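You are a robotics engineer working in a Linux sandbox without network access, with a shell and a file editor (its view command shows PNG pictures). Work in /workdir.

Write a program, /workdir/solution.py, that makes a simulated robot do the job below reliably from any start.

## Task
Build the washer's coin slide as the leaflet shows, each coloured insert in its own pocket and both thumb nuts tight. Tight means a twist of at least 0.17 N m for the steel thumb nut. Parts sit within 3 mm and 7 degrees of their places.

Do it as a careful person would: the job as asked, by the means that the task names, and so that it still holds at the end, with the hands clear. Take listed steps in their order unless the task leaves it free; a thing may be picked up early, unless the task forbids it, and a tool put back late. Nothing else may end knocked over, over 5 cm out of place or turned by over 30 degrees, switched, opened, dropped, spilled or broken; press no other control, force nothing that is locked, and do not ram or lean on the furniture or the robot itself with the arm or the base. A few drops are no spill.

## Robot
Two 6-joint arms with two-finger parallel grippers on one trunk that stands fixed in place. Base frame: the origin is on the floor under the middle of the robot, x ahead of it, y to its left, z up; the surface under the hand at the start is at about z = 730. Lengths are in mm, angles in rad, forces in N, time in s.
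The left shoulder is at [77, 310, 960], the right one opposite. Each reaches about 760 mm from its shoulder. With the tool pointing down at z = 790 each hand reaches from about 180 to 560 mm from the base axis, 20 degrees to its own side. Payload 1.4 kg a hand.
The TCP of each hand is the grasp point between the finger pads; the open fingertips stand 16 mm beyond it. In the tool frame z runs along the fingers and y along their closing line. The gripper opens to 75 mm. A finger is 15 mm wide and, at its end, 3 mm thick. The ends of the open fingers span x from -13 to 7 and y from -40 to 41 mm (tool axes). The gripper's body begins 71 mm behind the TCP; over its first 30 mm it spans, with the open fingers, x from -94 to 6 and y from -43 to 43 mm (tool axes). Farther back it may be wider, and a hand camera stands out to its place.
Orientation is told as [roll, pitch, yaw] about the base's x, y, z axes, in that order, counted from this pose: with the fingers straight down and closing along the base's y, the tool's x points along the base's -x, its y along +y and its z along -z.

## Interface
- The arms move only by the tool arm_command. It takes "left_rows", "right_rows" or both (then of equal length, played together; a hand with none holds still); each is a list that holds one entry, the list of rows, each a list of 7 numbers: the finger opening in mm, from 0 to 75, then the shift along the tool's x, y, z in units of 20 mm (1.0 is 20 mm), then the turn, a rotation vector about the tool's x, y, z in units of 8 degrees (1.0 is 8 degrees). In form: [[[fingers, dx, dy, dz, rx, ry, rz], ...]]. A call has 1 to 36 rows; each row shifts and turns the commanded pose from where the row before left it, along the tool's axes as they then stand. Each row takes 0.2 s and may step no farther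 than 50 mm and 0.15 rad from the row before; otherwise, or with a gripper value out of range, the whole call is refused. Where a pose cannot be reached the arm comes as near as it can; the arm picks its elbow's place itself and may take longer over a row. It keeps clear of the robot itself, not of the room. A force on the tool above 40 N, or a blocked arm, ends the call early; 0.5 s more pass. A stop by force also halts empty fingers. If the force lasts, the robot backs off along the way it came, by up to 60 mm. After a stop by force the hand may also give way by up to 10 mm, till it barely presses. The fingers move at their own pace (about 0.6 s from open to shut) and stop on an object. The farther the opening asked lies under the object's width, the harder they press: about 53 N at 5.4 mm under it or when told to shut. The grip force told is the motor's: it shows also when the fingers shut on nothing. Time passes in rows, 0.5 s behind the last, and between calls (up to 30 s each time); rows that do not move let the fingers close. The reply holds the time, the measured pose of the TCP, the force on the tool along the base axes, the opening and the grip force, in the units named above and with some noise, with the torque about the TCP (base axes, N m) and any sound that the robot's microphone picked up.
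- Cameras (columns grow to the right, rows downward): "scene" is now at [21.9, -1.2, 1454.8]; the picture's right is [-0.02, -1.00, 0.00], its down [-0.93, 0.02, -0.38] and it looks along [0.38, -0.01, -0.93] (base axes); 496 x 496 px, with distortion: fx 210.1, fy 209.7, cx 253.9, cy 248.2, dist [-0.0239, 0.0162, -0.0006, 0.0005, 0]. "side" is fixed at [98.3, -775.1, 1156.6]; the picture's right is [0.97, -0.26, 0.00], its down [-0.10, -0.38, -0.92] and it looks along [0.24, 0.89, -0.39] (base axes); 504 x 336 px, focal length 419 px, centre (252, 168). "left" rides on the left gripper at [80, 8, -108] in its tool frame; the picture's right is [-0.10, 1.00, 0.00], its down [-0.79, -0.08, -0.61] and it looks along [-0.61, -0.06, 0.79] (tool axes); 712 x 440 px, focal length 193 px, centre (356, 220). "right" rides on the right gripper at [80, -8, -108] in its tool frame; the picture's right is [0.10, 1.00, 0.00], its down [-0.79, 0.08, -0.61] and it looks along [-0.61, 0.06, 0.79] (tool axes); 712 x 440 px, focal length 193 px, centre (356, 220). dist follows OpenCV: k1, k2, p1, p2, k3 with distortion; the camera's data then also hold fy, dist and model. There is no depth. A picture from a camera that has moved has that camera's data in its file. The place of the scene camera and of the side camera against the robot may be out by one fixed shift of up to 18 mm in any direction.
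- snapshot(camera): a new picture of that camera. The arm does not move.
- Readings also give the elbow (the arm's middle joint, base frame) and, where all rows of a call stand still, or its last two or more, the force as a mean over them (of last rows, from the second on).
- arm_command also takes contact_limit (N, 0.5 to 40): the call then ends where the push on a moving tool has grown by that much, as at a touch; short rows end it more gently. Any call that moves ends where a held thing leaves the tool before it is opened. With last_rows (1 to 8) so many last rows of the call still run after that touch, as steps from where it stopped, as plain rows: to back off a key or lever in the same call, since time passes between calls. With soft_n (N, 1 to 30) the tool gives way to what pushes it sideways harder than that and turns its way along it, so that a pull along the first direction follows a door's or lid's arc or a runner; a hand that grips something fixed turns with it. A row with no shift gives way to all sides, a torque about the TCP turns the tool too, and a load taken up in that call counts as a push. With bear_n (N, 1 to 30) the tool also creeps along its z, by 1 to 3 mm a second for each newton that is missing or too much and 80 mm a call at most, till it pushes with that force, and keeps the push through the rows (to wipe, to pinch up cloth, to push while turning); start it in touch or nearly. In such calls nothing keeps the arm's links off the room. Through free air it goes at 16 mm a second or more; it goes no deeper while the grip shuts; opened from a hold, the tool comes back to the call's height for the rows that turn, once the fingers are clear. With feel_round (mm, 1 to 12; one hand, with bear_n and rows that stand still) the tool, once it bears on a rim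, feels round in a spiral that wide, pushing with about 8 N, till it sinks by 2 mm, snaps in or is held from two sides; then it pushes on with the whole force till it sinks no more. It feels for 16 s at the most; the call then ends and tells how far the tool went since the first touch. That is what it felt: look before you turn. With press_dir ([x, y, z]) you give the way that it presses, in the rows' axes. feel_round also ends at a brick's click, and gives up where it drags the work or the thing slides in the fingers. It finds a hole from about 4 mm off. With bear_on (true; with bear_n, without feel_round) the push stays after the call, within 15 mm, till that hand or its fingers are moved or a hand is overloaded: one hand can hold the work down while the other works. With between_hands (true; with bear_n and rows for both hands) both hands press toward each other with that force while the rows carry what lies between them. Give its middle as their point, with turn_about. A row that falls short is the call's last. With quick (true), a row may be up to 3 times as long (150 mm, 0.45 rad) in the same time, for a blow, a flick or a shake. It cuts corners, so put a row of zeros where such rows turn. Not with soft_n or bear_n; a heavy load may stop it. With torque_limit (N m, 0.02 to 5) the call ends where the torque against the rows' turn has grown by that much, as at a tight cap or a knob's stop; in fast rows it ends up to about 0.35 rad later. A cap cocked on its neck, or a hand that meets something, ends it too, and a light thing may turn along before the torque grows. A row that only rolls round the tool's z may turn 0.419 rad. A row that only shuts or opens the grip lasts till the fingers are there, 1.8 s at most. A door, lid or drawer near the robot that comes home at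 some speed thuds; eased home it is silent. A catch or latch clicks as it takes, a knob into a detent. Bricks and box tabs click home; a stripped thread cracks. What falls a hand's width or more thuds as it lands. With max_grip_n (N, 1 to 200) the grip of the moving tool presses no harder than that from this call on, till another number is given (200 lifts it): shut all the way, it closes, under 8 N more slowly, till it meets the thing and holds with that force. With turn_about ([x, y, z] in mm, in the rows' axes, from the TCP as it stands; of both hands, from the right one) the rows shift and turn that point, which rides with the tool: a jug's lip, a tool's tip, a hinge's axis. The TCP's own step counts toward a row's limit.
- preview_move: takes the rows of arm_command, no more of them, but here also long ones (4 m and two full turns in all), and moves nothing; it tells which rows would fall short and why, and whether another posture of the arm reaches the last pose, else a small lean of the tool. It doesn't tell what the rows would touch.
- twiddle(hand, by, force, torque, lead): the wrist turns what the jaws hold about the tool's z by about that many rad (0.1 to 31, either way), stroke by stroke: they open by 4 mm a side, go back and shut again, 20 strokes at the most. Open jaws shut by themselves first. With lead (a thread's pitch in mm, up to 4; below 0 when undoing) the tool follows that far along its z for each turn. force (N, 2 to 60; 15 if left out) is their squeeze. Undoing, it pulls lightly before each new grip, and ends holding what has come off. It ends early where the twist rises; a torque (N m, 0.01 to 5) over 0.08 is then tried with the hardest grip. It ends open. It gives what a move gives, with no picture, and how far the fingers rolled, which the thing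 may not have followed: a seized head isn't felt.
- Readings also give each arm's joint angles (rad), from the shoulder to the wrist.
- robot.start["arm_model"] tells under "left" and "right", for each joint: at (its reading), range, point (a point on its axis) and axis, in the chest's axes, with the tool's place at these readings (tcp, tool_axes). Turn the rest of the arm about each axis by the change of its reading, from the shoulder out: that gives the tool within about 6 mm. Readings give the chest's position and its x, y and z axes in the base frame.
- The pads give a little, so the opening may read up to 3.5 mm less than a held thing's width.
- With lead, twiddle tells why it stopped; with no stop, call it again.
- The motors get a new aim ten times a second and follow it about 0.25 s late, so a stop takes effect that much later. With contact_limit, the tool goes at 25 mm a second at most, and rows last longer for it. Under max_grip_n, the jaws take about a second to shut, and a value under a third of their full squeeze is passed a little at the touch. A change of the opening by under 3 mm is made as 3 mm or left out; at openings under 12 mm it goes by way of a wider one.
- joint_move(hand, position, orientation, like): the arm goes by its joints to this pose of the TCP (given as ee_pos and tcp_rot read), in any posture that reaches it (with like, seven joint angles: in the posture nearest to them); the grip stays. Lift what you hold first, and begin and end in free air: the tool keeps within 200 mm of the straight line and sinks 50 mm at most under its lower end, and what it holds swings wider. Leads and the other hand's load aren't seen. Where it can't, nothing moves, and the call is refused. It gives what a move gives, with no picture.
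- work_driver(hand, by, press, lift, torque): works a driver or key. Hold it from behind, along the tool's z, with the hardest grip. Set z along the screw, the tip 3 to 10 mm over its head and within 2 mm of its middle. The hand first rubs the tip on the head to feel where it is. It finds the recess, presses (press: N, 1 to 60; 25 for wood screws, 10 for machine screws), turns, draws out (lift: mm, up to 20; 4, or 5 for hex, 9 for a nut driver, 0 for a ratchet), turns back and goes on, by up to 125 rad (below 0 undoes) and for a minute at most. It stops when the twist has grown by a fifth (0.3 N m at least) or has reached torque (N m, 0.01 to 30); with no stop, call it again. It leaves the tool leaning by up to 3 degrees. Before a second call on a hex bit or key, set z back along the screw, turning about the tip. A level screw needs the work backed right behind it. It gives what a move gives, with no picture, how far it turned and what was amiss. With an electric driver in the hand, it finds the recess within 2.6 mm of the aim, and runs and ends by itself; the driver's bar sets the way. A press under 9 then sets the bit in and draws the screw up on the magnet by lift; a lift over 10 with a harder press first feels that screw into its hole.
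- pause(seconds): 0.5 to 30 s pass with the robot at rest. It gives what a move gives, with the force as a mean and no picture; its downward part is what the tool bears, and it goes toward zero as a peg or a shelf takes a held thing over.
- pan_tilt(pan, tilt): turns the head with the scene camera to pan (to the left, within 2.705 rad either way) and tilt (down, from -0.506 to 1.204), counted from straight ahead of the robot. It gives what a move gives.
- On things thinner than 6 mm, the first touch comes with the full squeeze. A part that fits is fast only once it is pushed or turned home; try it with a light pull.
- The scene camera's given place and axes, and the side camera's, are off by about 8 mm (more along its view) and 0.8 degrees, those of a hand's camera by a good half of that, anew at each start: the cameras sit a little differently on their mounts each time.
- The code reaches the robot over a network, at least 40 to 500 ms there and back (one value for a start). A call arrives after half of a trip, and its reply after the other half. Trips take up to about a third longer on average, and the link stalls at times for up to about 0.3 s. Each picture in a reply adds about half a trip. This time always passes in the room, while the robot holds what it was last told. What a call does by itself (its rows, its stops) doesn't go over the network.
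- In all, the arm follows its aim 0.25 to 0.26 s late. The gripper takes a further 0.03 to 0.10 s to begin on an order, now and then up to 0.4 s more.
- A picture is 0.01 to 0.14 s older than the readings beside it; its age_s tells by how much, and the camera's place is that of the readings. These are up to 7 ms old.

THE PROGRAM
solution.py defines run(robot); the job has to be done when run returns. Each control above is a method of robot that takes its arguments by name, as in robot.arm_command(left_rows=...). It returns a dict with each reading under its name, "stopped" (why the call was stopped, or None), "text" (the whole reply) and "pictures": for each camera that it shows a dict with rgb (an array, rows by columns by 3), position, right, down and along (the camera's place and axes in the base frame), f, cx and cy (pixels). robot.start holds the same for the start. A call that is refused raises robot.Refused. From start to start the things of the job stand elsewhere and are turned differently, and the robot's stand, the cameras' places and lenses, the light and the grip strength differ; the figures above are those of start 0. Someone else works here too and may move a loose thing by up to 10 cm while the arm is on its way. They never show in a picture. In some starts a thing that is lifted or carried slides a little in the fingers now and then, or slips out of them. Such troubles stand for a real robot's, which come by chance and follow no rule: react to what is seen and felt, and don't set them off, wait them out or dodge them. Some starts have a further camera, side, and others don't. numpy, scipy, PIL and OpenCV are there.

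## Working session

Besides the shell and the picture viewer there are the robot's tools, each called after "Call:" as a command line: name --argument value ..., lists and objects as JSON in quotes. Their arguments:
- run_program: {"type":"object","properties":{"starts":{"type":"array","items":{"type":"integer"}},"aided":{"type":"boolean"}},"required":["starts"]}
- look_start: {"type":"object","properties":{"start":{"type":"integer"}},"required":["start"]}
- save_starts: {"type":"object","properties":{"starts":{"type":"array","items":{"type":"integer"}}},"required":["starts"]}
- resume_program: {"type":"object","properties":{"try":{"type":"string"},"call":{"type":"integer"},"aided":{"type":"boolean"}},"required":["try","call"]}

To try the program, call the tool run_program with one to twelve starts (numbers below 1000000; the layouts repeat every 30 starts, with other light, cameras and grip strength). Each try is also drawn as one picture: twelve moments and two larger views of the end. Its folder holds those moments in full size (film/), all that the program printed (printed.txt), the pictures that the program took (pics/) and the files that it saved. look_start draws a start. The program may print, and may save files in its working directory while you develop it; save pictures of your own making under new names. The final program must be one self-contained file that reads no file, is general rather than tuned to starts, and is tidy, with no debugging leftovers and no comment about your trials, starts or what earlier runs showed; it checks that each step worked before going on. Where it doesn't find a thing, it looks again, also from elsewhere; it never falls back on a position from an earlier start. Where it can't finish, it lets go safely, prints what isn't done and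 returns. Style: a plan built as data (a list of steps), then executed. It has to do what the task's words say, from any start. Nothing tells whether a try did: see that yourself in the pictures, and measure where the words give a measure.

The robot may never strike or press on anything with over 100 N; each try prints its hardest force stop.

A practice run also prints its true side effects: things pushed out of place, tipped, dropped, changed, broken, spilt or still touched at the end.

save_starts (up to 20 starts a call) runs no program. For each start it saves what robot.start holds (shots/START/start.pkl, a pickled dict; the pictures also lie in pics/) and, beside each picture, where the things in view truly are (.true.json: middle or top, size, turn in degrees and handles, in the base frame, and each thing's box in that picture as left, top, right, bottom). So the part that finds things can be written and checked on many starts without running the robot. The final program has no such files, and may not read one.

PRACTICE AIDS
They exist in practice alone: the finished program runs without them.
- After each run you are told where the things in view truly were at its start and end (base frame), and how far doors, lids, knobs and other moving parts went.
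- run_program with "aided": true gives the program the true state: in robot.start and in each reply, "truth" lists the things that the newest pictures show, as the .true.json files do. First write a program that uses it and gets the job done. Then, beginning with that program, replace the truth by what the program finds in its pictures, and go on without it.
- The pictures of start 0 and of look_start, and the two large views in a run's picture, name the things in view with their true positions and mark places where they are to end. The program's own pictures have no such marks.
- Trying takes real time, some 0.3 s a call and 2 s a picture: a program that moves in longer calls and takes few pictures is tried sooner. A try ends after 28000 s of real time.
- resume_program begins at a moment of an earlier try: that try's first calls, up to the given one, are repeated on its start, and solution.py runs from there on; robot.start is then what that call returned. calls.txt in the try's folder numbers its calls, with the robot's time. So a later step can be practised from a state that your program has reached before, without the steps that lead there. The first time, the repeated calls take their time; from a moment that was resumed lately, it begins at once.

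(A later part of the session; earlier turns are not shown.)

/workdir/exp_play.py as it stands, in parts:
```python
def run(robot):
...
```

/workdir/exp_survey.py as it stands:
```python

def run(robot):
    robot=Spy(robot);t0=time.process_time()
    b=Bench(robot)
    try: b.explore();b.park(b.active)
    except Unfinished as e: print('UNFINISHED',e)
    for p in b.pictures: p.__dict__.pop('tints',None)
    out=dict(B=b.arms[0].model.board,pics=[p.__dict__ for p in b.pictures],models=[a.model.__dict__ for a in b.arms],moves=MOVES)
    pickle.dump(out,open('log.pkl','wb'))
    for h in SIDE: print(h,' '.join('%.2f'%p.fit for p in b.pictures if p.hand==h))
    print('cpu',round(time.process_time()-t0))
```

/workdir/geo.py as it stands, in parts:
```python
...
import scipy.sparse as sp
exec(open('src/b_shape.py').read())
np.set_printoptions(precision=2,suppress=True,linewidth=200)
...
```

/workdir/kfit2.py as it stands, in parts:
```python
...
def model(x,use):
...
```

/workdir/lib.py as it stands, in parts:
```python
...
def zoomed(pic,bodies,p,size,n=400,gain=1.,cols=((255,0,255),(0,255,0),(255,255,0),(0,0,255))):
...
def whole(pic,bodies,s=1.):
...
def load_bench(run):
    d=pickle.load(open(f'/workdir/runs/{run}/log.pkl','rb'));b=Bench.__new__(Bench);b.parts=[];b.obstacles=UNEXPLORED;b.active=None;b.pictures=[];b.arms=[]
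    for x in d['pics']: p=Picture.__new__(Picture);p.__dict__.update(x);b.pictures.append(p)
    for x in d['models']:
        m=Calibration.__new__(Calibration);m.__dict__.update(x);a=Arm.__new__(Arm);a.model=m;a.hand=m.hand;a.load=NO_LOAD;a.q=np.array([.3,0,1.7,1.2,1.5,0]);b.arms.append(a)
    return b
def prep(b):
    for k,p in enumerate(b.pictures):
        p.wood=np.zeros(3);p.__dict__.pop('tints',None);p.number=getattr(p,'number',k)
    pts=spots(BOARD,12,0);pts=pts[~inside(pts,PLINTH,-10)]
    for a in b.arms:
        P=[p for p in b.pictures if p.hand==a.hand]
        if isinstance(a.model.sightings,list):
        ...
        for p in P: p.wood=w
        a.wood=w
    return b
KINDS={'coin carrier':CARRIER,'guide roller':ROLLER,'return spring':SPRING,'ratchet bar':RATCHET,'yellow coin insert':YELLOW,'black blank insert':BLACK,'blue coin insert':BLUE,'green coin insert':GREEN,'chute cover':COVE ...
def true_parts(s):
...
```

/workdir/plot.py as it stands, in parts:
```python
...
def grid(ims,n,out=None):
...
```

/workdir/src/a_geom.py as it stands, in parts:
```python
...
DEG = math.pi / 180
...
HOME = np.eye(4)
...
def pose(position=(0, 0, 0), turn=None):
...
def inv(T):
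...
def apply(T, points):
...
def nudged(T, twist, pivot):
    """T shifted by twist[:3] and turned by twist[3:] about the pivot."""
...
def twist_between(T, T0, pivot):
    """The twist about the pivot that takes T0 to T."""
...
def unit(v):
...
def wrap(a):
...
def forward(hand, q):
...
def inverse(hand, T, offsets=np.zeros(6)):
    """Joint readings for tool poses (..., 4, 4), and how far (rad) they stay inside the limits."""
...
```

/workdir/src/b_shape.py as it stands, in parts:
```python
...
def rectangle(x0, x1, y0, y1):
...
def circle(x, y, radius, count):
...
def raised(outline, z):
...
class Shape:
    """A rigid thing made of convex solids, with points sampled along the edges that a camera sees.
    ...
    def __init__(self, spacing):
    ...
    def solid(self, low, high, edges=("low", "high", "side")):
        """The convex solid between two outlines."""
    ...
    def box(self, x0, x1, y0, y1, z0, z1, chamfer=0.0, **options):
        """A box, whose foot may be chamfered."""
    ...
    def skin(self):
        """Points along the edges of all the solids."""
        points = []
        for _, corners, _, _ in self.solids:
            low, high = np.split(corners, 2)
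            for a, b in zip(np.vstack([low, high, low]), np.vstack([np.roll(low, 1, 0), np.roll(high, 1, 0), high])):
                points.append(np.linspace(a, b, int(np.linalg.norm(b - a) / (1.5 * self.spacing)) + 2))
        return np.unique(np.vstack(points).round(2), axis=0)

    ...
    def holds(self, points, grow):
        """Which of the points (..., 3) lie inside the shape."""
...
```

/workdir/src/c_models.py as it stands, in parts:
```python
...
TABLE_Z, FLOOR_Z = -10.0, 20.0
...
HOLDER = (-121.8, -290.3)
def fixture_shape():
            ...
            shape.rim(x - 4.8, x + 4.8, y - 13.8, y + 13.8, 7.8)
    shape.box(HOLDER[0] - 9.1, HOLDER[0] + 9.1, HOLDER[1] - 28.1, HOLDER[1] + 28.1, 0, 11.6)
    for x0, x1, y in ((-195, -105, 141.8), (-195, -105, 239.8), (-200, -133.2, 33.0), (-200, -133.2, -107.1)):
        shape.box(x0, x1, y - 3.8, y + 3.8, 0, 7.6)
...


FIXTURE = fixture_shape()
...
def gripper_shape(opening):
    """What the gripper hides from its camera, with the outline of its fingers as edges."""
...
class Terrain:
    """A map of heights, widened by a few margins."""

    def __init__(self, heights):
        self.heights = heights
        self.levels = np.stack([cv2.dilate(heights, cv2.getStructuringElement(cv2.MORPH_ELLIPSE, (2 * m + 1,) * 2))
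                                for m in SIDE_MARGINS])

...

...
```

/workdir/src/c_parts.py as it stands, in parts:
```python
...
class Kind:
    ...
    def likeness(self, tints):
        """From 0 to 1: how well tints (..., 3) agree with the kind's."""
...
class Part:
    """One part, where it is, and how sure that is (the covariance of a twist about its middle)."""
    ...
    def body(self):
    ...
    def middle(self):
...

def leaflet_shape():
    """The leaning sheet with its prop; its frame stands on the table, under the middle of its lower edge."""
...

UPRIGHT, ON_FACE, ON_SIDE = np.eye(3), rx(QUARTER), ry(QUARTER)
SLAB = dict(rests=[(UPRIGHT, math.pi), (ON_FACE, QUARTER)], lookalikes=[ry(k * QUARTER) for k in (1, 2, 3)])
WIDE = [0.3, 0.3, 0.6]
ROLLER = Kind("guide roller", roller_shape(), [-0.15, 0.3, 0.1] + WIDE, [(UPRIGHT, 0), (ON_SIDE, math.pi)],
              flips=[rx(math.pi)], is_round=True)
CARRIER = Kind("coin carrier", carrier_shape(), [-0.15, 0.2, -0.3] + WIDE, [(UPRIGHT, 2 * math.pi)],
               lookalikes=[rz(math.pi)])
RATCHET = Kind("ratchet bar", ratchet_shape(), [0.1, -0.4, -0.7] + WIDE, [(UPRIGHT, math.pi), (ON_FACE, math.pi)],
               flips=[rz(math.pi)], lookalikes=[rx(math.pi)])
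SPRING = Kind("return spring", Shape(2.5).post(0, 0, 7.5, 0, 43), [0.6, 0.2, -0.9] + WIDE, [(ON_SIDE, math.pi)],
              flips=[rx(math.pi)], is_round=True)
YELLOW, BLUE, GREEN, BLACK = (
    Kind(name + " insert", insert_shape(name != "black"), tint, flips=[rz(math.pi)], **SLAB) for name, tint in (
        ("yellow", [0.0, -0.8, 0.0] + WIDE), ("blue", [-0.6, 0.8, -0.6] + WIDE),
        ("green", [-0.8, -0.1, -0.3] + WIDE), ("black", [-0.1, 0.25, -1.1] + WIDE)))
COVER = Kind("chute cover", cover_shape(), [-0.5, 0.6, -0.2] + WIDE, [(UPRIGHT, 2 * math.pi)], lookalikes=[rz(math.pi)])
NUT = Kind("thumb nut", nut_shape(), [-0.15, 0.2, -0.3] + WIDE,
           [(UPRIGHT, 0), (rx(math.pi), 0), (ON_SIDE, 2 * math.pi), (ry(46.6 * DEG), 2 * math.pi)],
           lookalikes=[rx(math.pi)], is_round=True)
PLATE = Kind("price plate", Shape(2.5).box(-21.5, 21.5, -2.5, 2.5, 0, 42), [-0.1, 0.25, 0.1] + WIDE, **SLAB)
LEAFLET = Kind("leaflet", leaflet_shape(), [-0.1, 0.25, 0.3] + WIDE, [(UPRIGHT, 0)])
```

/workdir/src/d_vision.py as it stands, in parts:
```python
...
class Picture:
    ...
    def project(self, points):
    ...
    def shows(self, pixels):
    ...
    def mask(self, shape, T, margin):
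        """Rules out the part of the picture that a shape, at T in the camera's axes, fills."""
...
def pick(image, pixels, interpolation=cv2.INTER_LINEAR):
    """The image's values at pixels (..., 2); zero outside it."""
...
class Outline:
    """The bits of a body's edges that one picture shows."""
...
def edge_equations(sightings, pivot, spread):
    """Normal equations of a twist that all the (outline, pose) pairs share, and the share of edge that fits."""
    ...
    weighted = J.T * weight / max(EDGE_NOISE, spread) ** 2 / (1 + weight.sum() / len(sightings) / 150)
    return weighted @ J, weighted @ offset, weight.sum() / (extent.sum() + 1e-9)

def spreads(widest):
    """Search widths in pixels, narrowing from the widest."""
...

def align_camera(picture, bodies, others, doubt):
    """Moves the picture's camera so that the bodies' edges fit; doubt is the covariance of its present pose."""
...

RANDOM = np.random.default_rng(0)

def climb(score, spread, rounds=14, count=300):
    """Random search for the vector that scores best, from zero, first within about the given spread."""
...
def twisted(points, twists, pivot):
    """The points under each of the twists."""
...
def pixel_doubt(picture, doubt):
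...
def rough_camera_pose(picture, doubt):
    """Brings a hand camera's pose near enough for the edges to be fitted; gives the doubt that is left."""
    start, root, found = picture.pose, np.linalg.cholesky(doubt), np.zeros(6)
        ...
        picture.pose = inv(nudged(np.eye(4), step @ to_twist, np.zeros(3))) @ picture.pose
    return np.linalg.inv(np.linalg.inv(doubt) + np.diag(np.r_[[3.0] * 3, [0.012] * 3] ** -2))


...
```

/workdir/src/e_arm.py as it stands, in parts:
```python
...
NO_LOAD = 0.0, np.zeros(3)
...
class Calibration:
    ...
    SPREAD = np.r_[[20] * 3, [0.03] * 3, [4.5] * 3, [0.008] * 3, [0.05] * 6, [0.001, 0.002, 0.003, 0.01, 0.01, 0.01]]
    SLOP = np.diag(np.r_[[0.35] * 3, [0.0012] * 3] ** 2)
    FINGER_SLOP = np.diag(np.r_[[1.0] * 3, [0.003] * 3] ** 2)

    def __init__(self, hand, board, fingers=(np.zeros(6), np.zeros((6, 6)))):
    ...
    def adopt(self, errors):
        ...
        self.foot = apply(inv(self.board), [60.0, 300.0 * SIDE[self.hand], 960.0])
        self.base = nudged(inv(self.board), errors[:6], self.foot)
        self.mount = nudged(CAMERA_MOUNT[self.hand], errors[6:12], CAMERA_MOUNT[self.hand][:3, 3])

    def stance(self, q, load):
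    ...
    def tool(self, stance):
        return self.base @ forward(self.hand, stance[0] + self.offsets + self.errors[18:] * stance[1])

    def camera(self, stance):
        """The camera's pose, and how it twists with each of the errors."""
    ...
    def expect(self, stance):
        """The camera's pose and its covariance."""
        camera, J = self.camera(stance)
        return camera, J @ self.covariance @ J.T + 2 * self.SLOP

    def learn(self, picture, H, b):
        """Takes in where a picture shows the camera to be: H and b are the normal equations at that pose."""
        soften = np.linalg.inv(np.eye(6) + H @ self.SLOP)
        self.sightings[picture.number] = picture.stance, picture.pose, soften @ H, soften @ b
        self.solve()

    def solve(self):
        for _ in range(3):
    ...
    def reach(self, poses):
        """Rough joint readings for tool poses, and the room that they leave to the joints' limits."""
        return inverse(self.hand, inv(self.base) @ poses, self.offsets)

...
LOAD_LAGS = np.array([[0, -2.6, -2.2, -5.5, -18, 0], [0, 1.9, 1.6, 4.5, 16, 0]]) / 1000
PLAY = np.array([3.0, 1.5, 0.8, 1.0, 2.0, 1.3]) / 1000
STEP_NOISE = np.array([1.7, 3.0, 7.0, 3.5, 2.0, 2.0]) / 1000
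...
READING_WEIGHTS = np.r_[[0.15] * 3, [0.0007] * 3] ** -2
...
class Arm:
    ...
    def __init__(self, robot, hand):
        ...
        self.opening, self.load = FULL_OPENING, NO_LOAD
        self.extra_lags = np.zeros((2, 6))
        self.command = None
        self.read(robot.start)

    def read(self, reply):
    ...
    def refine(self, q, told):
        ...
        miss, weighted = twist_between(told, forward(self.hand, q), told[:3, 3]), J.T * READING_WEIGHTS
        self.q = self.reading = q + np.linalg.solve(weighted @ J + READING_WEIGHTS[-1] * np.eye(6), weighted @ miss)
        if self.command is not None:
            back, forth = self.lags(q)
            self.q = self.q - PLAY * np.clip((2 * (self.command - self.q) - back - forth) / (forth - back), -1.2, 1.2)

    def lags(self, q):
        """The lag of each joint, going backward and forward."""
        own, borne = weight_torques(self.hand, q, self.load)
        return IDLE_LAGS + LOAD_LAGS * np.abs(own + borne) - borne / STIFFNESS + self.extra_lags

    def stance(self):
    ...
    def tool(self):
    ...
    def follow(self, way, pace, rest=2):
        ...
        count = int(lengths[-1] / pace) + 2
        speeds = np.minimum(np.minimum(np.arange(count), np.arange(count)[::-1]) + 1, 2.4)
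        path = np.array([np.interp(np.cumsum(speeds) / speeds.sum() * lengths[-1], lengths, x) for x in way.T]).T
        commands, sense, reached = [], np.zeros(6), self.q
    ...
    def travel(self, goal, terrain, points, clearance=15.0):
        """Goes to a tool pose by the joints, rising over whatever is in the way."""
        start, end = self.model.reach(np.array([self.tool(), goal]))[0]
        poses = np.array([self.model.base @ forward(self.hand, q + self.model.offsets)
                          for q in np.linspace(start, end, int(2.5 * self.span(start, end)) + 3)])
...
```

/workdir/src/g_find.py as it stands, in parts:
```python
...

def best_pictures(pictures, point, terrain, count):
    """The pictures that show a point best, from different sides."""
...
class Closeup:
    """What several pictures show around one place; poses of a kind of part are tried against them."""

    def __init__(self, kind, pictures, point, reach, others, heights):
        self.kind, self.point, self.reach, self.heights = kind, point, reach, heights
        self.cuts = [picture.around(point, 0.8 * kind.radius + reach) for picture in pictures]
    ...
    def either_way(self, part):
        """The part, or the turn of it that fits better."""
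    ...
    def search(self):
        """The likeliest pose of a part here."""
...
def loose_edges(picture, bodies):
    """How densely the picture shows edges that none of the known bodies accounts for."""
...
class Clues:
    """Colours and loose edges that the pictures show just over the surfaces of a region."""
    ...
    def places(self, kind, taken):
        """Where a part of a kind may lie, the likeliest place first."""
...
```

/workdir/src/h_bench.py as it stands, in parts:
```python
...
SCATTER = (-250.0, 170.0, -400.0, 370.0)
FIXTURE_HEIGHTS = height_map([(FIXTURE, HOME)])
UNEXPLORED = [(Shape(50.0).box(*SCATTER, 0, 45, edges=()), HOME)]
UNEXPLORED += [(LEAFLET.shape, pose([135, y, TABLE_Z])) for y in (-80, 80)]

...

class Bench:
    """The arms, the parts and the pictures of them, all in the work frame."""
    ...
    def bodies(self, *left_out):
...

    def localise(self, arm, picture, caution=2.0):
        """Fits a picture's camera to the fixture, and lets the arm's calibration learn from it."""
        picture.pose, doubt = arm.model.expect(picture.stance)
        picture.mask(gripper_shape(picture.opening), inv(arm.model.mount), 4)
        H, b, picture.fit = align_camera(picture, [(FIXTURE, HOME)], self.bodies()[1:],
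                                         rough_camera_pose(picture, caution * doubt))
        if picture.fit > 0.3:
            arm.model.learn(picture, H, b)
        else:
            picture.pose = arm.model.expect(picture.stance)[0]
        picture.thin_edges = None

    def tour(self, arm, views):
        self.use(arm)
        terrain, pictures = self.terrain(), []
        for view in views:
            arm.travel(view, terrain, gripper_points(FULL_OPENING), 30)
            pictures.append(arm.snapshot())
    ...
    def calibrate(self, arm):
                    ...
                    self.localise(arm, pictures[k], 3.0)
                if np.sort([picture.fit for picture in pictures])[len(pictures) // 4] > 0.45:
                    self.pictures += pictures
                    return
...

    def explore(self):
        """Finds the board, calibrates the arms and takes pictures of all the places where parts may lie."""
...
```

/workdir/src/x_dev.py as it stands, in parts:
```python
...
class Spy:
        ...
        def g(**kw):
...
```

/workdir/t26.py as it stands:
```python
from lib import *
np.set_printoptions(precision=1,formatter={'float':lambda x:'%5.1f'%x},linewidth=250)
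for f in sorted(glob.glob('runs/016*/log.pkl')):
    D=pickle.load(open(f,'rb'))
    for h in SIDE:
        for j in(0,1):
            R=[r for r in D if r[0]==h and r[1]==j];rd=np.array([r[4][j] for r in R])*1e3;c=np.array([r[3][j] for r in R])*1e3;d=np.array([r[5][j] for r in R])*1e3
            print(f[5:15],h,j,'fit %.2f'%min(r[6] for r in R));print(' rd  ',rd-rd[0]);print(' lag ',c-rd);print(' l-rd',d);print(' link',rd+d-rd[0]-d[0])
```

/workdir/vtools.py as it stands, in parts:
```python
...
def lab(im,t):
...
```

```bash
cd /workdir && python t26.py
```

```text
016_start2 left 0 fit 0.68
 rd   [  0.0  -0.8  -3.7  -5.0  -6.5  -6.6 -11.3 -15.8 -18.0 -22.5 -21.8 -20.7 -18.8 -17.1 -16.1 -15.7 -11.6  -9.4  -3.7 -15.2  -3.9  -8.3  -3.4 101.4   2.5]
 lag  [  4.3   1.2   0.0  -2.6  -5.2  -9.0  -8.4  -7.9  -9.7  -9.2  -5.8  -2.9  -0.8   1.4   4.5   8.0   7.9   9.7   8.0 -10.5   8.2  -1.4   7.7   3.0   1.9]
 l-rd [ -2.8  -2.2   0.8   2.2   3.3   3.7   3.3   3.5   3.8   3.1   2.4   1.4  -0.7  -2.4  -3.4  -3.9  -3.7  -3.4  -3.6   3.8  -3.4   1.0  -3.8  -1.5  -0.2]
 link [  0.0  -0.2  -0.1  -0.1  -0.4  -0.2  -5.2  -9.5 -11.4 -16.6 -16.7 -16.5 -16.7 -16.8 -16.7 -16.7 -12.5 -10.1  -4.5  -8.6  -4.4  -4.5  -4.4 102.6   5.0]
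016_start2 left 1 fit 0.67
 rd   [  0.0  -0.3   0.4   0.6   1.8   6.0  19.9  19.6  19.2  18.7  17.8  18.0  17.9  19.9]
 lag  [-16.8  -6.4   2.8  12.7  21.4  27.3  23.3  13.6   4.0  -5.5 -14.6 -24.8 -34.7  23.4]
 l-rd [  2.2   2.1   1.5   1.3   0.1   0.7   0.9   1.4   1.4   1.9   2.5   2.9   3.4   0.6]
 link [ -0.0  -0.4  -0.2  -0.3  -0.2   4.5  18.6  18.8  18.5  18.5  18.2  18.7  19.1  18.3]
016_start2 right 0 fit 0.62
 rd   [  0.0  -0.4  -0.5  -1.4  -4.8  -6.0  -6.6  -8.7 -13.9 -15.8 -16.2 -15.5 -14.0 -11.7 -10.2  -9.8  -7.1  -3.2   1.5 -12.3   1.5  -3.1   1.0 112.1   6.5]
 lag  [  8.9   5.2   1.4  -1.8  -2.4  -5.2  -8.5 -10.5  -9.2 -11.3  -7.0  -3.7  -1.1   0.5   3.0   6.6   8.0   8.1   7.4  -8.9   7.4  -2.1   7.9  -3.3   2.4]
 l-rd [ -4.2  -3.9  -3.6  -2.7   0.5   1.9   2.5   3.1   2.7   3.2   2.6   2.1   0.4  -2.0  -3.4  -3.8  -4.0  -3.8  -4.3   2.6  -4.4   0.3  -3.7   2.2  -3.4]
 link [ -0.0  -0.1   0.1   0.1  -0.0   0.1   0.1  -1.4  -7.0  -8.4  -9.4  -9.2  -9.4  -9.5  -9.4  -9.4  -6.9  -2.9   1.4  -5.4   1.3   1.4   1.4 118.5   7.3]
016_start2 right 1 fit 0.64
 rd   [  0.0   0.3   1.2   1.7   2.7   2.3   3.6   2.9   2.0   1.9   1.7   0.9  -1.4   1.2]
 lag  [-38.4 -28.7 -19.6 -10.0  -1.1   9.4  18.0   8.8  -0.3 -10.3 -20.0 -29.2 -37.0  20.5]
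 l-rd [  3.5   3.1   2.5   2.1   1.4   1.4   0.7   1.0   1.7   2.3   2.4   3.0   3.0   0.5]
 link [ -0.0  -0.1   0.2   0.2   0.6   0.2   0.8   0.4   0.2   0.7   0.6   0.3  -1.8  -1.9]
016_start8 left 0 fit 0.55
 rd   [  0.0  -0.6  -1.9  -4.4  -5.4  -6.3  -7.4 -10.0 -15.5 -17.7 -17.5 -17.0 -15.4 -13.2 -11.9 -10.9 -10.3  -4.8   1.0 -12.9   1.6  -3.9   1.8 107.1   6.2]
 lag  [  8.1   4.7   2.0   0.5  -2.5  -5.6  -8.5  -9.9  -8.4 -10.2  -6.4  -2.9  -0.5   1.3   4.0   7.0  10.4   8.9   7.1  -9.0   6.5  -2.0   6.3   1.0   1.9]
 l-rd [ -4.8  -4.3  -2.9  -0.5   0.6   1.4   2.3   2.8   2.9   2.6   2.2   1.7   0.1  -2.0  -3.5  -4.5  -5.1  -4.5  -4.6   2.5  -5.0   0.6  -5.3  -1.3  -1.4]
 link [  0.0  -0.1  -0.0  -0.1  -0.0  -0.2  -0.3  -2.4  -7.9 -10.4 -10.6 -10.6 -10.6 -10.5 -10.6 -10.7 -10.6  -4.5   1.2  -5.6   1.3   1.4   1.3 110.5   9.6]
016_start8 left 1 fit 0.54
 rd   [  0.0   0.6   0.8   1.3   1.6   2.1  16.6  16.0  15.1  14.7  14.5  14.0  13.1  16.7]
 lag  [-13.5  -4.1   5.7  15.2  24.9  34.3  29.9  20.5  11.3   1.7  -8.0 -17.5 -26.6  29.8]
 l-rd [  0.1  -0.7  -0.7  -1.8  -1.8  -2.4  -2.9  -2.3  -1.4  -0.9  -0.5   0.1   0.9  -3.1]
 link [ -0.0  -0.3  -0.0  -0.6  -0.4  -0.4  13.5  13.6  13.6  13.7  13.8  14.0  13.8  13.5]
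016_start8 right 0 fit 0.66
 rd   [  0.0  -1.8  -3.5  -5.2  -5.9 -10.5 -15.5 -17.8 -23.4 -27.7 -27.2 -25.4 -22.4 -21.9 -20.3 -13.6  -9.6  -5.8  -2.4 -20.3  -1.4  -6.7  -1.5 112.4  -0.3]
 lag  [  3.8   1.6  -0.7  -3.0  -6.3  -5.7  -4.7  -6.4  -4.9  -4.5  -1.0   1.2   2.2   5.7   8.1   5.4   5.4   5.6   6.2  -5.9   5.2  -3.5   5.3  -8.6   4.1]
 l-rd [ -2.2  -0.4   1.6   3.2   3.5   3.3   3.3   3.3   3.0   3.1   2.7   0.9  -2.0  -2.6  -2.2  -2.4  -2.6  -2.6  -2.6   3.4  -2.3   3.0  -2.1   3.2  -2.6]
 link [ -0.0  -0.0   0.3   0.1  -0.2  -5.0 -10.0 -12.3 -18.2 -22.5 -22.3 -22.3 -22.1 -22.2 -20.3 -13.9 -10.0  -6.2  -2.7 -14.8  -1.6  -1.5  -1.5 117.8  -0.7]
016_start8 right 1 fit 0.67
 rd   [  0.0  14.7   7.7 -13.5   0.0  -0.1  -4.7  -5.8  -9.4 -13.7  -4.2 -14.0 -20.6  43.0]
 lag  [ -8.8 -13.4   3.6  34.7  31.2  41.3  56.0  47.1  40.6  34.9  15.4  15.2  11.8   8.3]
 l-rd [  5.6   4.9   4.5   2.6   3.6   2.9   2.3   2.4   3.1   3.0   3.5   3.4   3.7  -8.8]
 link [  0.0  14.0   6.6 -16.4  -1.9  -2.8  -8.0  -9.0 -11.8 -16.3  -6.2 -16.2 -22.5  28.6]
```

```bash
cd /workdir && python - <<'EOF'
s=open('src/e_arm.py').read()
s=s.replace('''        self.q = self.reading = q + np.linalg.solve(weighted @ J + READING_WEIGHTS[-1] * np.eye(6), weighted @ miss)
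        if self.command is not None:
            back, forth = self.lags(q)
            self.q = self.q - PLAY * np.clip((2 * (self.command - self.q) - back - forth) / (forth - back), -1.2, 1.2)
''','''        self.reading = q + np.linalg.solve(weighted @ J + READING_WEIGHTS[-1] * np.eye(6), weighted @ miss)
        lean = np.zeros(6)
        if self.command is not None:
            back, forth = self.lags(q)
            lean = np.clip((2 * (self.command - self.reading) - back - forth) / (forth - back), -1.2, 1.2)
            lean[0] = math.tanh(3 * lean[0])
        heading, self.q = self.q[0], self.reading - PLAY * lean
        if abs(self.reading[0] - heading) < PLAY[0] + 0.0004:
            self.q[0] = heading
''').replace("PLAY = np.array([3.0,","PLAY = np.array([3.4,").replace("        self.command = None\n        self.read(robot.start)","        self.command, self.q = None, np.full(6, 9.0)\n        self.read(robot.start)")
s=s.replace('''        speeds = np.minimum(np.minimum(np.arange(count), np.arange(count)[::-1]) + 1, 2.4)
''','''        count += 2 * (pace > 12)
        speeds = np.minimum(np.minimum(np.arange(count) + 1, (np.arange(count)[::-1] + 1) ** 2 * min(1, 9 / pace)), 2.4)
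''')
s=s.replace('''    SLOP = np.diag(np.r_[[0.35] * 3, [0.0012] * 3] ** 2)
''','''    SLOP = np.diag(np.r_[[0.35] * 3, [0.0012] * 3] ** 2)
    HEADING_SLOP = 0.0015
''')
s=s.replace('''        self.base = nudged(inv(self.board), errors[:6], self.foot)
''','''        self.base, self.local = nudged(inv(self.board), errors[:6], self.foot), HOME
''')
s=s.replace('''        return self.base @ forward(self.hand, stance[0] + self.offsets + self.errors[18:] * stance[1])''','''        return self.local @ self.base @ forward(self.hand, stance[0] + self.offsets + self.errors[18:] * stance[1])''')
s=s.replace('''        camera, J = self.camera(stance)
        return camera, J @ self.covariance @ J.T + 2 * self.SLOP
''','''        camera, J = self.camera(stance)
        return camera, J @ self.covariance @ J.T + 2 * self.slop(J)

    def slop(self, J):
        return self.SLOP + np.outer(J[:, 12], J[:, 12]) * self.HEADING_SLOP ** 2

    def trust(self, picture):
        """For as long as the arm stays near, its tool is taken to be where this picture shows it."""
        self.local = picture.pose @ inv(self.camera(picture.stance)[0])
''').replace("soften = np.linalg.inv(np.eye(6) + H @ self.SLOP)","soften = np.linalg.inv(np.eye(6) + H @ self.slop(self.camera(picture.stance)[1]))")
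s=s.replace("inverse(self.hand, inv(self.base) @ poses, self.offsets)","inverse(self.hand, inv(self.local @ self.base) @ poses, self.offsets)")
s=s.replace('''        start, end = self.model.reach(np.array([self.tool(), goal]))[0]
''','''        self.model.local = HOME
        start, end = self.model.reach(np.array([self.tool(), goal]))[0]
''')
open('src/e_arm.py','w').write(s)

s=open('src/d_vision.py').read()
i=s.index('def align_camera');j=s.index('RANDOM =')
s=s[:i]+'''def align_camera(picture, bodies, others, expected, doubt):
    """Moves the picture's camera so that the bodies' edges fit; doubt is the covariance of its expected pose."""
    pivot, prior = picture.pose[:3, 3].copy(), np.linalg.inv(doubt)
    for k, spread in enumerate(spreads(np.clip(2 * pixel_doubt(picture, doubt), 1.7, 3.3))):
        if k == 0 or (k % 3 == 0 and spread > 1):
            sightings = [(Outline(picture, shape, T, others + [b for b in bodies if b[1] is not T], 480), T)
                         for shape, T in bodies]
        H, b, fit = edge_equations(sightings, pivot, spread)
        step = np.linalg.solve(H + prior, -b - prior @ twist_between(picture.pose, expected, pivot))
        picture.pose = nudged(picture.pose, step, pivot)
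    return H, -b - H @ step, fit


'''+s[j:]
s=s.replace('''can be fitted; gives the doubt that is left."""''','''x"""''').replace('''for the edges to be fitted; gives the doubt that is left."""''','''for the edges to be fitted."""''').replace('''    return np.linalg.inv(np.linalg.inv(doubt) + np.diag(np.r_[[3.0] * 3, [0.012] * 3] ** -2))
''','')
s=s.replace("return weighted @ J, weighted @ offset, weight.sum() / (extent.sum() + 1e-9)","return weighted @ J, weighted @ offset, (weight.sum() + 5) / (extent.sum() + 14)")
open('src/d_vision.py','w').write(s)

s=open('src/h_bench.py').read()
i=s.index('    def localise');j=s.index('    def tour')
s=s[:i]+'''    def localise(self, arm, picture, caution=2.0):
        """Fits a picture's camera to the fixture, and lets the arm's calibration learn from it."""
        expected, doubt = arm.model.expect(picture.stance)
        picture.mask(gripper_shape(picture.opening), inv(arm.model.mount), 4)
        best = 0.3, expected, None
        for handicap, wide in ((0, caution * doubt), (0.08, caution * doubt + SURPRISE)):
            picture.pose = expected
            rough_camera_pose(picture, wide)
            H, b, fit = align_camera(picture, [(FIXTURE, HOME)], self.bodies()[1:], expected, wide)
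            best = max(best, (fit - handicap, picture.pose, (H, b)), key=lambda x: x[0])
            if fit > 0.85 * arm.usual_fit:
                break
        (picture.fit, picture.pose, equations), picture.thin_edges = best, None
        if equations:
            arm.model.learn(picture, *equations)

'''+s[j:]
s=s.replace("FIXTURE_HEIGHTS =","SURPRISE = np.diag(np.r_[[6.0] * 3, [0.012] * 3] ** 2)\nFIXTURE_HEIGHTS =",1)
s=s.replace('''                if np.sort([picture.fit for picture in pictures])[len(pictures) // 4] > 0.45:
''','''                fits = np.sort([picture.fit for picture in pictures])
                if fits[len(fits) // 4] > 0.45:
                    arm.usual_fit = np.median(fits)
''')
open('src/h_bench.py','w').write(s)
s=open('src/e_arm.py').read()
s=s.replace("        self.extra_lags = np.zeros((2, 6))\n","        self.extra_lags, self.usual_fit = np.zeros((2, 6)), 0.6\n");open('src/e_arm.py','w').write(s)
s=open('lib.py').read().replace("a.load=NO_LOAD;","a.load=NO_LOAD;a.usual_fit=.6;m.local=HOME;");open('lib.py','w').write(s)
EOF
sed -i 's/^grid(ims.*//' t20.py; python t20.py 014_start8; python t20.py 014_start3;./mk.sh exp_survey.py; sed -i "s/p.__dict__.pop('tints',None)/p.__dict__.pop('hues',None)/" exp_survey.py; ./mk.sh exp_survey.py
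```

```text
coin carrier   [ 0.82  0.24 -1.78] tilt 0 0 fit 0.61 0.58 [-0.17  0.17 -0.35] 2.0s
guide roller   [ 3.38 -0.25 -0.01] tilt 0 0 fit 0.42 0.41 [-0.13  0.23 -0.07] 0.2s
guide roller   [ 1.9   1.28 -0.11] tilt 0 0 fit 0.57 0.56 [-0.16  0.26 -0.07] 0.2s
guide roller   [ 2.14 -0.47 -0.01] tilt 0 0 fit 0.49 0.48 [-0.13  0.25  0.04] 0.2s
guide roller   [ 4.25 -1.55 -0.18] tilt 90 90 fit 0.30 0.29 [-0.15  0.25 -0.15] 0.4s
return spring  [ 3.34  0.5  -0.72] tilt 0 90 fit 0.53 0.51 [ 0.51  0.1  -0.93] 0.2s
return spring  [ 2.44 -1.06 -0.6 ] tilt 0 90 fit 0.56 0.53 [ 0.42  0.2  -0.82] 0.4s
ratchet bar    [-1.22  0.75  0.29] tilt 18 17 fit 0.32 0.30 [ 0.07 -0.45 -0.83] 1.0s
yellow insert  [0.69 1.3  0.29] tilt 0 0 fit 0.58 0.15 [ 0.07 -0.8  -0.61] 0.5s
black insert   [0.87 0.34 0.49] tilt 0 0 fit 0.44 0.40 [-0.02  0.06 -1.1 ] 0.6s
blue insert    [ 0.93 -0.53  0.49] tilt 0 0 fit 0.48 0.33 [-0.23  0.55 -1.01] 0.7s
green insert   [-0.02 -0.07  0.5 ] tilt 0 0 fit 0.53 0.42 [-0.5  -0.21 -0.68] 0.6s
black insert   [-0.58  1.04  0.5 ] tilt 0 0 fit 0.63 0.60 [-0.04  0.1  -1.06] 0.8s
yellow insert  [ 0.04 -1.02  0.52] tilt 0 0 fit 0.49 0.46 [ 0.05 -0.77 -0.34] 0.8s
chute cover    [2.33 1.42 0.07] tilt 13 13 fit 0.55 0.51 [-0.44  0.55 -0.08] 1.2s
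price plate    [-0.38  0.09  0.19] tilt 0 0 fit 0.52 0.04 [-0.02  0.13 -0.28] 0.7s
coin carrier   [-0.46  0.44 -1.06] tilt 0 0 fit 0.53 0.52 [-0.18  0.24 -0.29] 1.7s
guide roller   [1.73 0.19 0.  ] tilt 0 0 fit 0.47 0.46 [-0.12  0.22  0.02] 0.2s
guide roller   [1.03 0.91 0.04] tilt 0 0 fit 0.42 0.41 [-0.15  0.24 -0.13] 0.2s
guide roller   [ 0.57 -0.6   0.01] tilt 0 0 fit 0.49 0.49 [-0.14  0.24  0.02] 0.2s
guide roller   [0.18 0.86 0.08] tilt 0 0 fit 0.59 0.58 [-0.16  0.25  0.01] 0.2s
return spring  [ 0.72  0.31 -0.65] tilt 0 90 fit 0.56 0.51 [ 0.44  0.06 -0.97] 0.3s
return spring  [-0.34  0.13 -0.61] tilt 0 90 fit 0.41 0.37 [ 0.36  0.21 -0.89] 0.3s
ratchet bar    [-0.98  0.12  0.5 ] tilt 0 180 fit 0.32 0.29 [ 0.15 -0.6  -0.68] 0.9s
yellow insert  [-0.64 -0.14  0.54] tilt 0 0 fit 0.57 0.49 [ 0.09 -0.72 -0.53] 0.7s
black insert   [-0.26 -0.41  1.19] tilt 0 90 fit 0.52 0.46 [-0.04  0.12 -1.32] 0.7s
blue insert    [ 0.01 -0.06  0.54] tilt 0 0 fit 0.54 0.39 [-0.25  0.55 -0.94] 0.8s
green insert   [-0.94 -0.46  0.47] tilt 0 0 fit 0.45 0.41 [-0.6  -0.11 -0.61] 0.8s
black insert   [0.81 0.15 0.5 ] tilt 0 0 fit 0.57 0.50 [-0.01  0.03 -1.4 ] 0.8s
yellow insert  [-0.4   0.43  0.49] tilt 0 0 fit 0.45 0.40 [ 0.09 -0.81 -0.45] 0.7s
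chute cover    [0.42 1.27 0.28] tilt 0 0 fit 0.55 0.10 [-0.44  0.54 -0.1 ] 1.2s
price plate    [-0.33 -0.04  2.27] tilt 0 1 fit 0.35 0.04 [-0.03  0.09 -0.26] 0.8s
```

```bash
cd /workdir && python - <<'EOF'
s=open('src/b_shape.py').read()
s=s.replace('''        """Points along the edges of all the solids."""
        points = []
        for _, corners, _, _ in self.solids:
            low, high = np.split(corners, 2)
            for a, b in zip(np.vstack([low, high, low]), np.vstack([np.roll(low, 1, 0), np.roll(high, 1, 0), high])):
                points.append(np.linspace(a, b, int(np.linalg.norm(b - a) / (1.5 * self.spacing)) + 2))
''','''        """Points along the edges of all the solids, and across their undersides."""
        points = []
        for _, corners, _, _ in self.solids:
            low, high = np.split(corners, 2)
            for a, b in zip(np.vstack([low, high, low, low[:2]]),
                            np.vstack([np.roll(low, 1, 0), np.roll(high, 1, 0), high, low[len(low) // 2:][:2]])):
                points.append(np.linspace(a, b, int(np.linalg.norm(b - a) / (1.3 * self.spacing)) + 2))
''')
open('src/b_shape.py','w').write(s)
s=open('src/c_models.py').read()
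s=s.replace('''    shape.box(HOLDER[0] - 9.1, HOLDER[0] + 9.1, HOLDER[1] - 28.1, HOLDER[1] + 28.1, 0, 11.6)
''','''    x, y = HOLDER
    for side in (-1, 1):
        shape.box(*sorted((x + side * 3.1, x + side * 9.1)), y - 28.1, y + 28.1, 0, 11.6)
        shape.box(x - 3.1, x + 3.1, *sorted((y + side * 22.1, y + side * 28.1)), 0, 11.6, edges=("high",))
''')
s=s.replace('''        self.heights = heights
''','''        self.heights, self.supports = heights, cv2.erode(heights, np.ones((3, 3), np.uint8))
''').replace('"""A map of heights, widened by a few margins."""','"""A map of heights: as it is, a little shrunk, and widened by a few margins."""')
s+='''LEAFLET_OUTLINE = np.array([[0, -210, 0], [0, 210, 0], [148.5, 210, 257], [148.5, -210, 257]])
LEAFLET = Shape(50.0).solid(raised(rectangle(-2, 170, -212, 212), 0), raised(rectangle(148, 170, -212, 212), 262), ())
'''
open('src/c_models.py','w').write(s)
s=open('src/c_parts.py').read()
i=s.index('def leaflet_shape');j=s.index('UPRIGHT, ON_FACE');s=s[:i]+s[j:]
s=s[:s.index('LEAFLET = Kind')]
for a,b in (("[-0.15, 0.3, 0.1] + WIDE","[-0.15, 0.25, 0.0, 0.06, 0.08, 0.2]"),("[-0.15, 0.2, -0.3] + WIDE, [(UPRIGHT, 2","[-0.16, 0.2, -0.3, 0.1, 0.15, 0.5], [(UPRIGHT, 2"),
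 ("[0.1, -0.4, -0.7] + WIDE","[0.1, -0.5, -0.75, 0.1, 0.18, 0.35]"),("[0.6, 0.2, -0.9] + WIDE","[0.5, 0.14, -0.9, 0.2, 0.15, 0.3]"),
 ("[0.0, -0.8, 0.0] + WIDE","[0.05, -0.8, -0.4, 0.1, 0.2, 0.35]"),("[-0.6, 0.8, -0.6] + WIDE","[-0.33, 0.65, -0.8, 0.15, 0.17, 0.35]"),("[-0.8, -0.1, -0.3] + WIDE","[-0.6, -0.14, -0.55, 0.15, 0.15, 0.35]"),("[-0.1, 0.25, -1.1] + WIDE","[-0.08, 0.14, -1.15, 0.1, 0.13, 0.3]"),
 ("[-0.5, 0.6, -0.2] + WIDE","[-0.44, 0.55, -0.1, 0.1, 0.1, 0.3]"),("[-0.15, 0.2, -0.3] + WIDE,\n","[-0.1, 0.1, -0.5, 0.1, 0.15, 0.4],\n"),("[-0.1, 0.25, 0.1] + WIDE","[-0.05, 0.14, -0.15, 0.1, 0.12, 0.3]"),("WIDE = [0.3, 0.3, 0.6]\n","")):
    assert a in s,a;s=s.replace(a,b)
open('src/c_parts.py','w').write(s)
s=open('src/g_find.py').read()
s=s.replace('''def best_pictures(''','''def locate_leaflet(pictures):
    """Pose of the leaflet, whose paper is brighter than what lies around it."""
    corners, following = LEAFLET_OUTLINE, np.roll(LEAFLET_OUTLINE, -1, 0)
    border = np.linspace(corners, following, 14)[1:-1]
    inward = unit(np.roll(following, -1, 0) - following)
    T, level = pose([180, 0, TABLE_Z]), np.eye(6)[[0, 1, 5]]
    for gap, spread in ((45, [30, 60, 0.08]), (14, [15, 20, 0.05]), (4, [5, 6, 0.02])):
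        pairs = apply(T, np.array([border + gap * inward, border - gap * inward]).reshape(-1, 3))

        def score(v):
            total, points = 0, twisted(pairs, v @ level, T[:3, 3]).reshape(len(v), 2, -1, 3)
            for picture in pictures:
                pixels = picture.project(points)
                light = np.log(pick(picture.rgb, pixels)[..., 2] + 10.0)
                total += (np.clip(light[:, 0] - light[:, 1], -0.2, 0.2) * picture.shows(pixels).all(1)).sum(1)
            return total

        T = nudged(T, climb(score, spread, 8, 100)[0] @ level, T[:3, 3])
    return T


def best_pictures(''')
s=s.replace("def __init__(self, kind, pictures, point, reach, others, heights):\n        self.kind, self.point, self.reach, self.heights = kind, point, reach, heights","def __init__(self, kind, pictures, point, reach, others, terrain):\n        self.kind, self.point, self.reach, self.heights = kind, point, reach, terrain.supports")
open('src/g_find.py','w').write(s)
s=open('src/h_bench.py').read()
s=s.replace("(LEAFLET.shape, pose(","(LEAFLET, pose(")
s=s.replace('''    def explore(self):''','''    def discover(self, wanted, bounds, pictures):
        """Searches a region of the pictures for parts of the wanted kinds; gives the kinds still missing."""
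        missing, clues = [], None
        for kind in dict.fromkeys(wanted):
            terrain, found, count = self.terrain(), [], wanted.count(kind)
            clues = clues or Clues(pictures, bounds, self.bodies(), terrain)
            for k, (point, promise) in enumerate(clues.places(kind, self.parts)):
                if k >= 2 * count + 6 or (k > count and sum(part.fit > 0.4 for part in found) >= count):
                    break
                closeup = Closeup(kind, best_pictures(pictures, point, terrain, 6), point, max(12, kind.radius / 2.5),
                                  self.bodies(), terrain)
                part = closeup.search()
                if part.fit > 0.15:
                    part = closeup.either_way(part)
                    rivals = [other for other in found if overlap(part, other)]
                    if all(part.fit > other.fit for other in rivals) and not any(overlap(part, p) for p in self.parts):
                        found = [other for other in found if other not in rivals] + [part]
                LOG.append((kind, point, promise, part))
            found = [part for part in sorted(found, key=lambda p: -p.fit)[:count] if part.fit > 0.2]
            self.parts += found
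            missing += [kind] * (count - len(found))
            if kind.radius > 50:
                clues = None
        return missing

    def explore(self):''')
s=s.replace('''class Bench:''','''LOG = []


def overlap(a, b):
    return any(p.kind.shape.holds(apply(inv(p.T) @ q.T, 0.7 * q.kind.points + 0.3 * q.kind.middle), -1).any()
               for p, q in ((a, b), (b, a)))


class Bench:''')
open('src/h_bench.py','w').write(s)
EOF
cat > t27.py <<'EOF'
from lib import *
WANT=[COVER,CARRIER,SPRING,SPRING,BLUE,GREEN,YELLOW,YELLOW,PLATE]+[ROLLER]*4+[BLACK,BLACK,RATCHET,NUT,NUT]
def go(run,show=False):
    b=prep(load_bench(run));s=int(run.split('start')[1]);t=time.time();del LOG[:]
    for a in b.arms:
        for p in b.pictures:
            if p.hand==a.hand: b.localise(a,p)
    L=locate_leaflet(b.pictures);b.obstacles=[(LEAFLET,L)];t1=time.time()
    miss=b.discover(WANT,SCATTER,b.pictures);tp=true_parts(s);bad=[];ims=[];terr=b.terrain()
    for p in b.parts:
        tilt=round(math.acos(np.clip(p.T[2,2],-1,1))/DEG)
        if p.kind is NUT: bad.append(f'nut {p.middle().round()} t{tilt} f{p.fit:.2f}');flag=1
        else:
            e,c,yaw,tl=min(((np.linalg.norm(c-p.middle()),c,yaw,tl) for k,c,yaw,tl in tp if k is p.kind),key=lambda x:x[0])
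            if p.kind is SPRING: tilt=abs(90-tilt)
            if p.kind is ROLLER: tilt=min(tilt,180-tilt)
            dy=abs(wrap(math.atan2(p.T[1,0],p.T[0,0])-yaw))/DEG if p.kind in(COVER,CARRIER) else 0
            flag=e>6 or abs(tilt-tl)>8 or p.fit<.3 or dy>5
            if flag: bad.append(f'{p.kind.name} e{e:.0f} t{tilt}/{tl} f{p.fit:.2f}')
        if flag:
            ims+=[lab(zoomed(q,[p.body()],p.middle(),p.kind.radius*2.2+14,150),f'{s} {p.kind.name[:8]}') for q in (best_pictures(b.pictures,p.middle(),b.terrain(p),3)*3)[:3]]
    wrong=[(l[3].fit,l[0].name) for l in LOG if not any(p.kind is l[0] and np.linalg.norm(p.middle()-l[3].middle())<p.kind.radius for p in b.parts)]
    print(s,'%.0f+%.0fs'%(t1-t,time.time()-t1),len(LOG),'leaf',L[:2,3].round(),round(math.atan2(L[1,0],L[0,0])/DEG),'MISS',[k.name for k in miss],'| '.join(bad),'| false %.2f %s'%max(wrong),flush=True)
    pickle.dump(dict(L=L,parts=[(p.kind.name,p.T,p.fit,p.tint) for p in b.parts],poses=[p.pose for p in b.pictures]),open(f'runs/{run}/found.pkl','wb'))
    return ims
if __name__=='__main__':
    from multiprocessing import Pool
    cv2.setNumThreads(1)
    with Pool(2) as P: ims=sum(P.map(go,sys.argv[1:],1),[])
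    grid(ims[:72],12,'v/a.png')
EOF
export OMP_NUM_THREADS=1 OPENBLAS_NUM_THREADS=1; python t27.py 014_start8 014_start3 014_start5 014_start1
```

```text
3 4+53s 63 leaf [160.  -2.] 5 MISS ['price plate', 'guide roller', 'guide roller', 'guide roller', 'guide roller', 'black insert'] black insert e1 t90/0 f0.45| ratchet bar e1 t180/0 f0.29| nut [-174. -205.    8.] t0 f0.50| nut [  64. -266.    8.] t0 f0.43 | false 0.17 thumb nut
8 4+54s 71 leaf [130.  61.] -5 MISS ['blue insert', 'yellow insert', 'price plate', 'guide roller', 'guide roller', 'guide roller', 'guide roller', 'thumb nut'] black insert e1 t90/0 f0.45| nut [-169. -251.    8.] t0 f0.45 | false 0.18 thumb nut
5 2+54s 65 leaf [121. -16.] -1 MISS ['price plate', 'guide roller', 'guide roller', 'guide roller', 'guide roller', 'black insert', 'thumb nut'] nut [ -98. -195.    8.] t0 f0.39 | false 0.18 thumb nut
1 4+65s 83 leaf [120.  34.] -1 MISS ['price plate', 'guide roller', 'guide roller', 'guide roller', 'thumb nut'] ratchet bar e1 t105/21 f0.24| nut [-184. -217.    8.] t0 f0.47 | false 0.19 blue insert
```

View /workdir/v/a.png

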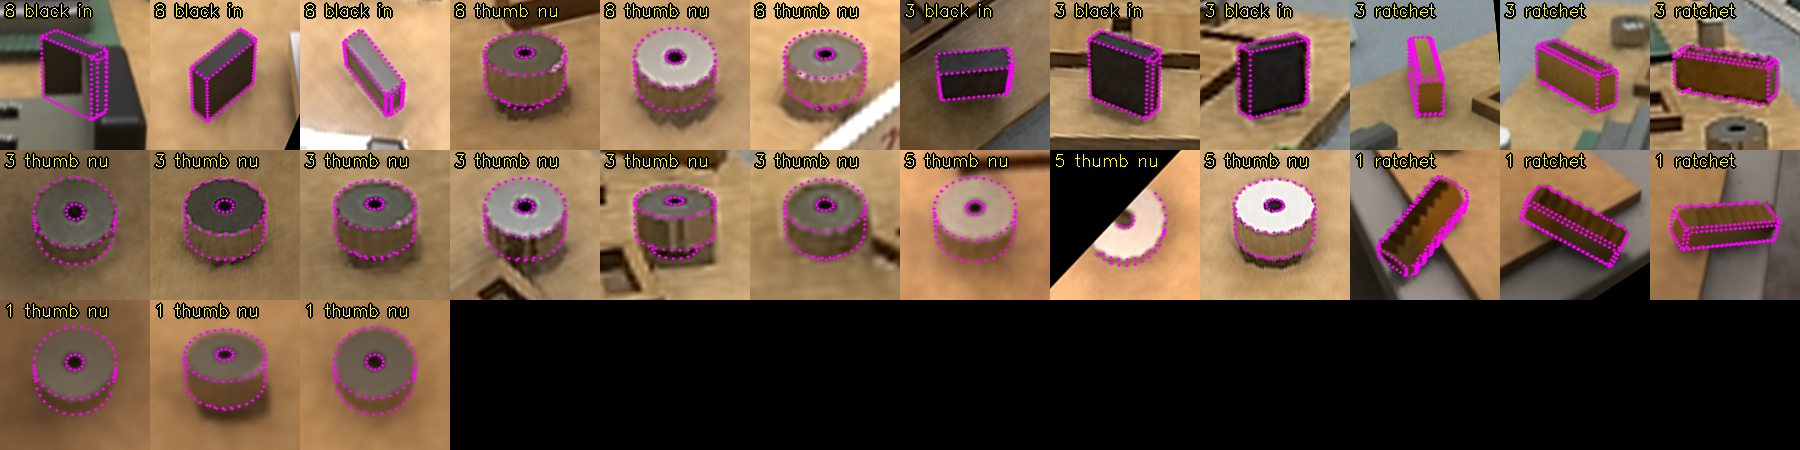

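```bash
cd /workdir && cat > t28.py <<'EOF'
from lib import *
run=sys.argv[1];b=prep(load_bench(run));s=int(run.split('start')[1]);F=pickle.load(open(f'runs/{run}/found.pkl','rb'))
for p,T in zip(b.pictures,F['poses']): p.pose=T
b.obstacles=[(LEAFLET,F['L'])];K={k.name:k for k in list(KINDS.values())+[NUT]}
b.parts=[Part(K[n],T) for n,T,_,_ in F['parts'] if K[n] in(COVER,CARRIER)]
c=Clues(b.pictures,SCATTER,b.bodies(),b.terrain());ims=[];sh=c.points.shape[:2]
def show(x,t):
    im=cv2.cvtColor(cv2.resize(np.clip(255*x,0,255).astype('u1'),None,fx=3,fy=3,interpolation=0),cv2.COLOR_GRAY2BGR)
    for k,p,_,_ in true_parts(s): cv2.circle(im,(int((p[1]-SCATTER[2])*.75+1),int((p[0]-SCATTER[0])*.75+1)),12,(0,255,0),1)
    ims.append(lab(im,t))
show((c.weights*c.edges).sum(0).reshape(sh)*2,'edges')
for k in (ROLLER,NUT): show((c.weights*k.likeness(c.tints)).sum(0).reshape(sh),k.name)
show(c.weights.sum(0).reshape(sh),'w')
for k in (3,13):
    p=b.pictures[k];im=whole(p,[],.81);cv2.polylines(im,[(p.project(apply(F['L'],np.linspace(LEAFLET_OUTLINE,np.roll(LEAFLET_OUTLINE,-1,0),5).swapaxes(0,1).reshape(-1,3)))*.81).astype('i4')],True,(255,0,255),1)
    im[...,2]=np.maximum(im[...,2],cv2.resize(np.clip(loose_edges(p,b.bodies())*900,0,255).astype('u1'),im.shape[1::-1]));ims.append(im[:315])
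grid(ims,3,'v/a.png')
EOF
python t28.py 014_start5
```

```text
Traceback (most recent call last):
  File "/workdir/t28.py", line 17, in <module>
    grid(ims,3,'v/a.png')
    ~~~~^^^^^^^^^^^^^^^^^
  File "/workdir/plot.py", line 21, in grid
    g=np.vstack([np.hstack(ims[i:i+n]) for i in range(0,len(ims),n)])
ValueError: all the input array dimensions except for the concatenation axis must match exactly, but along dimension 1, the array at index 0 has size 1737 and the array at index 1 has size 1733
```

View /workdir/v/a.png

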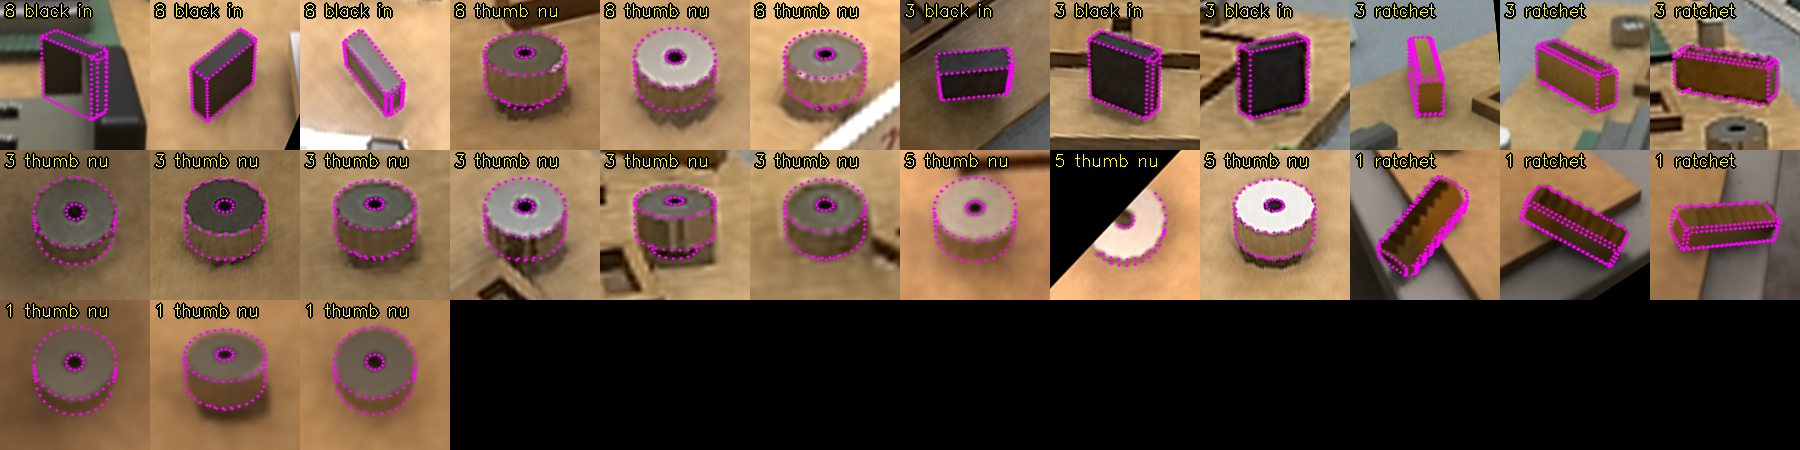

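```bash
cd /workdir && cat >> lib.py <<'EOF'
def grid(ims,n,f):
    h=max(i.shape[0] for i in ims);w=max(i.shape[1] for i in ims);g=np.zeros((h*((len(ims)+n-1)//n),w*min(n,len(ims)),3),'u1')
    for k,i in enumerate(ims): g[k//n*h:k//n*h+i.shape[0],k%n*w:k%n*w+i.shape[1]]=i
    cv2.imwrite(f,g)
EOF
python t28.py 014_start5
```

```text
(no output)
```

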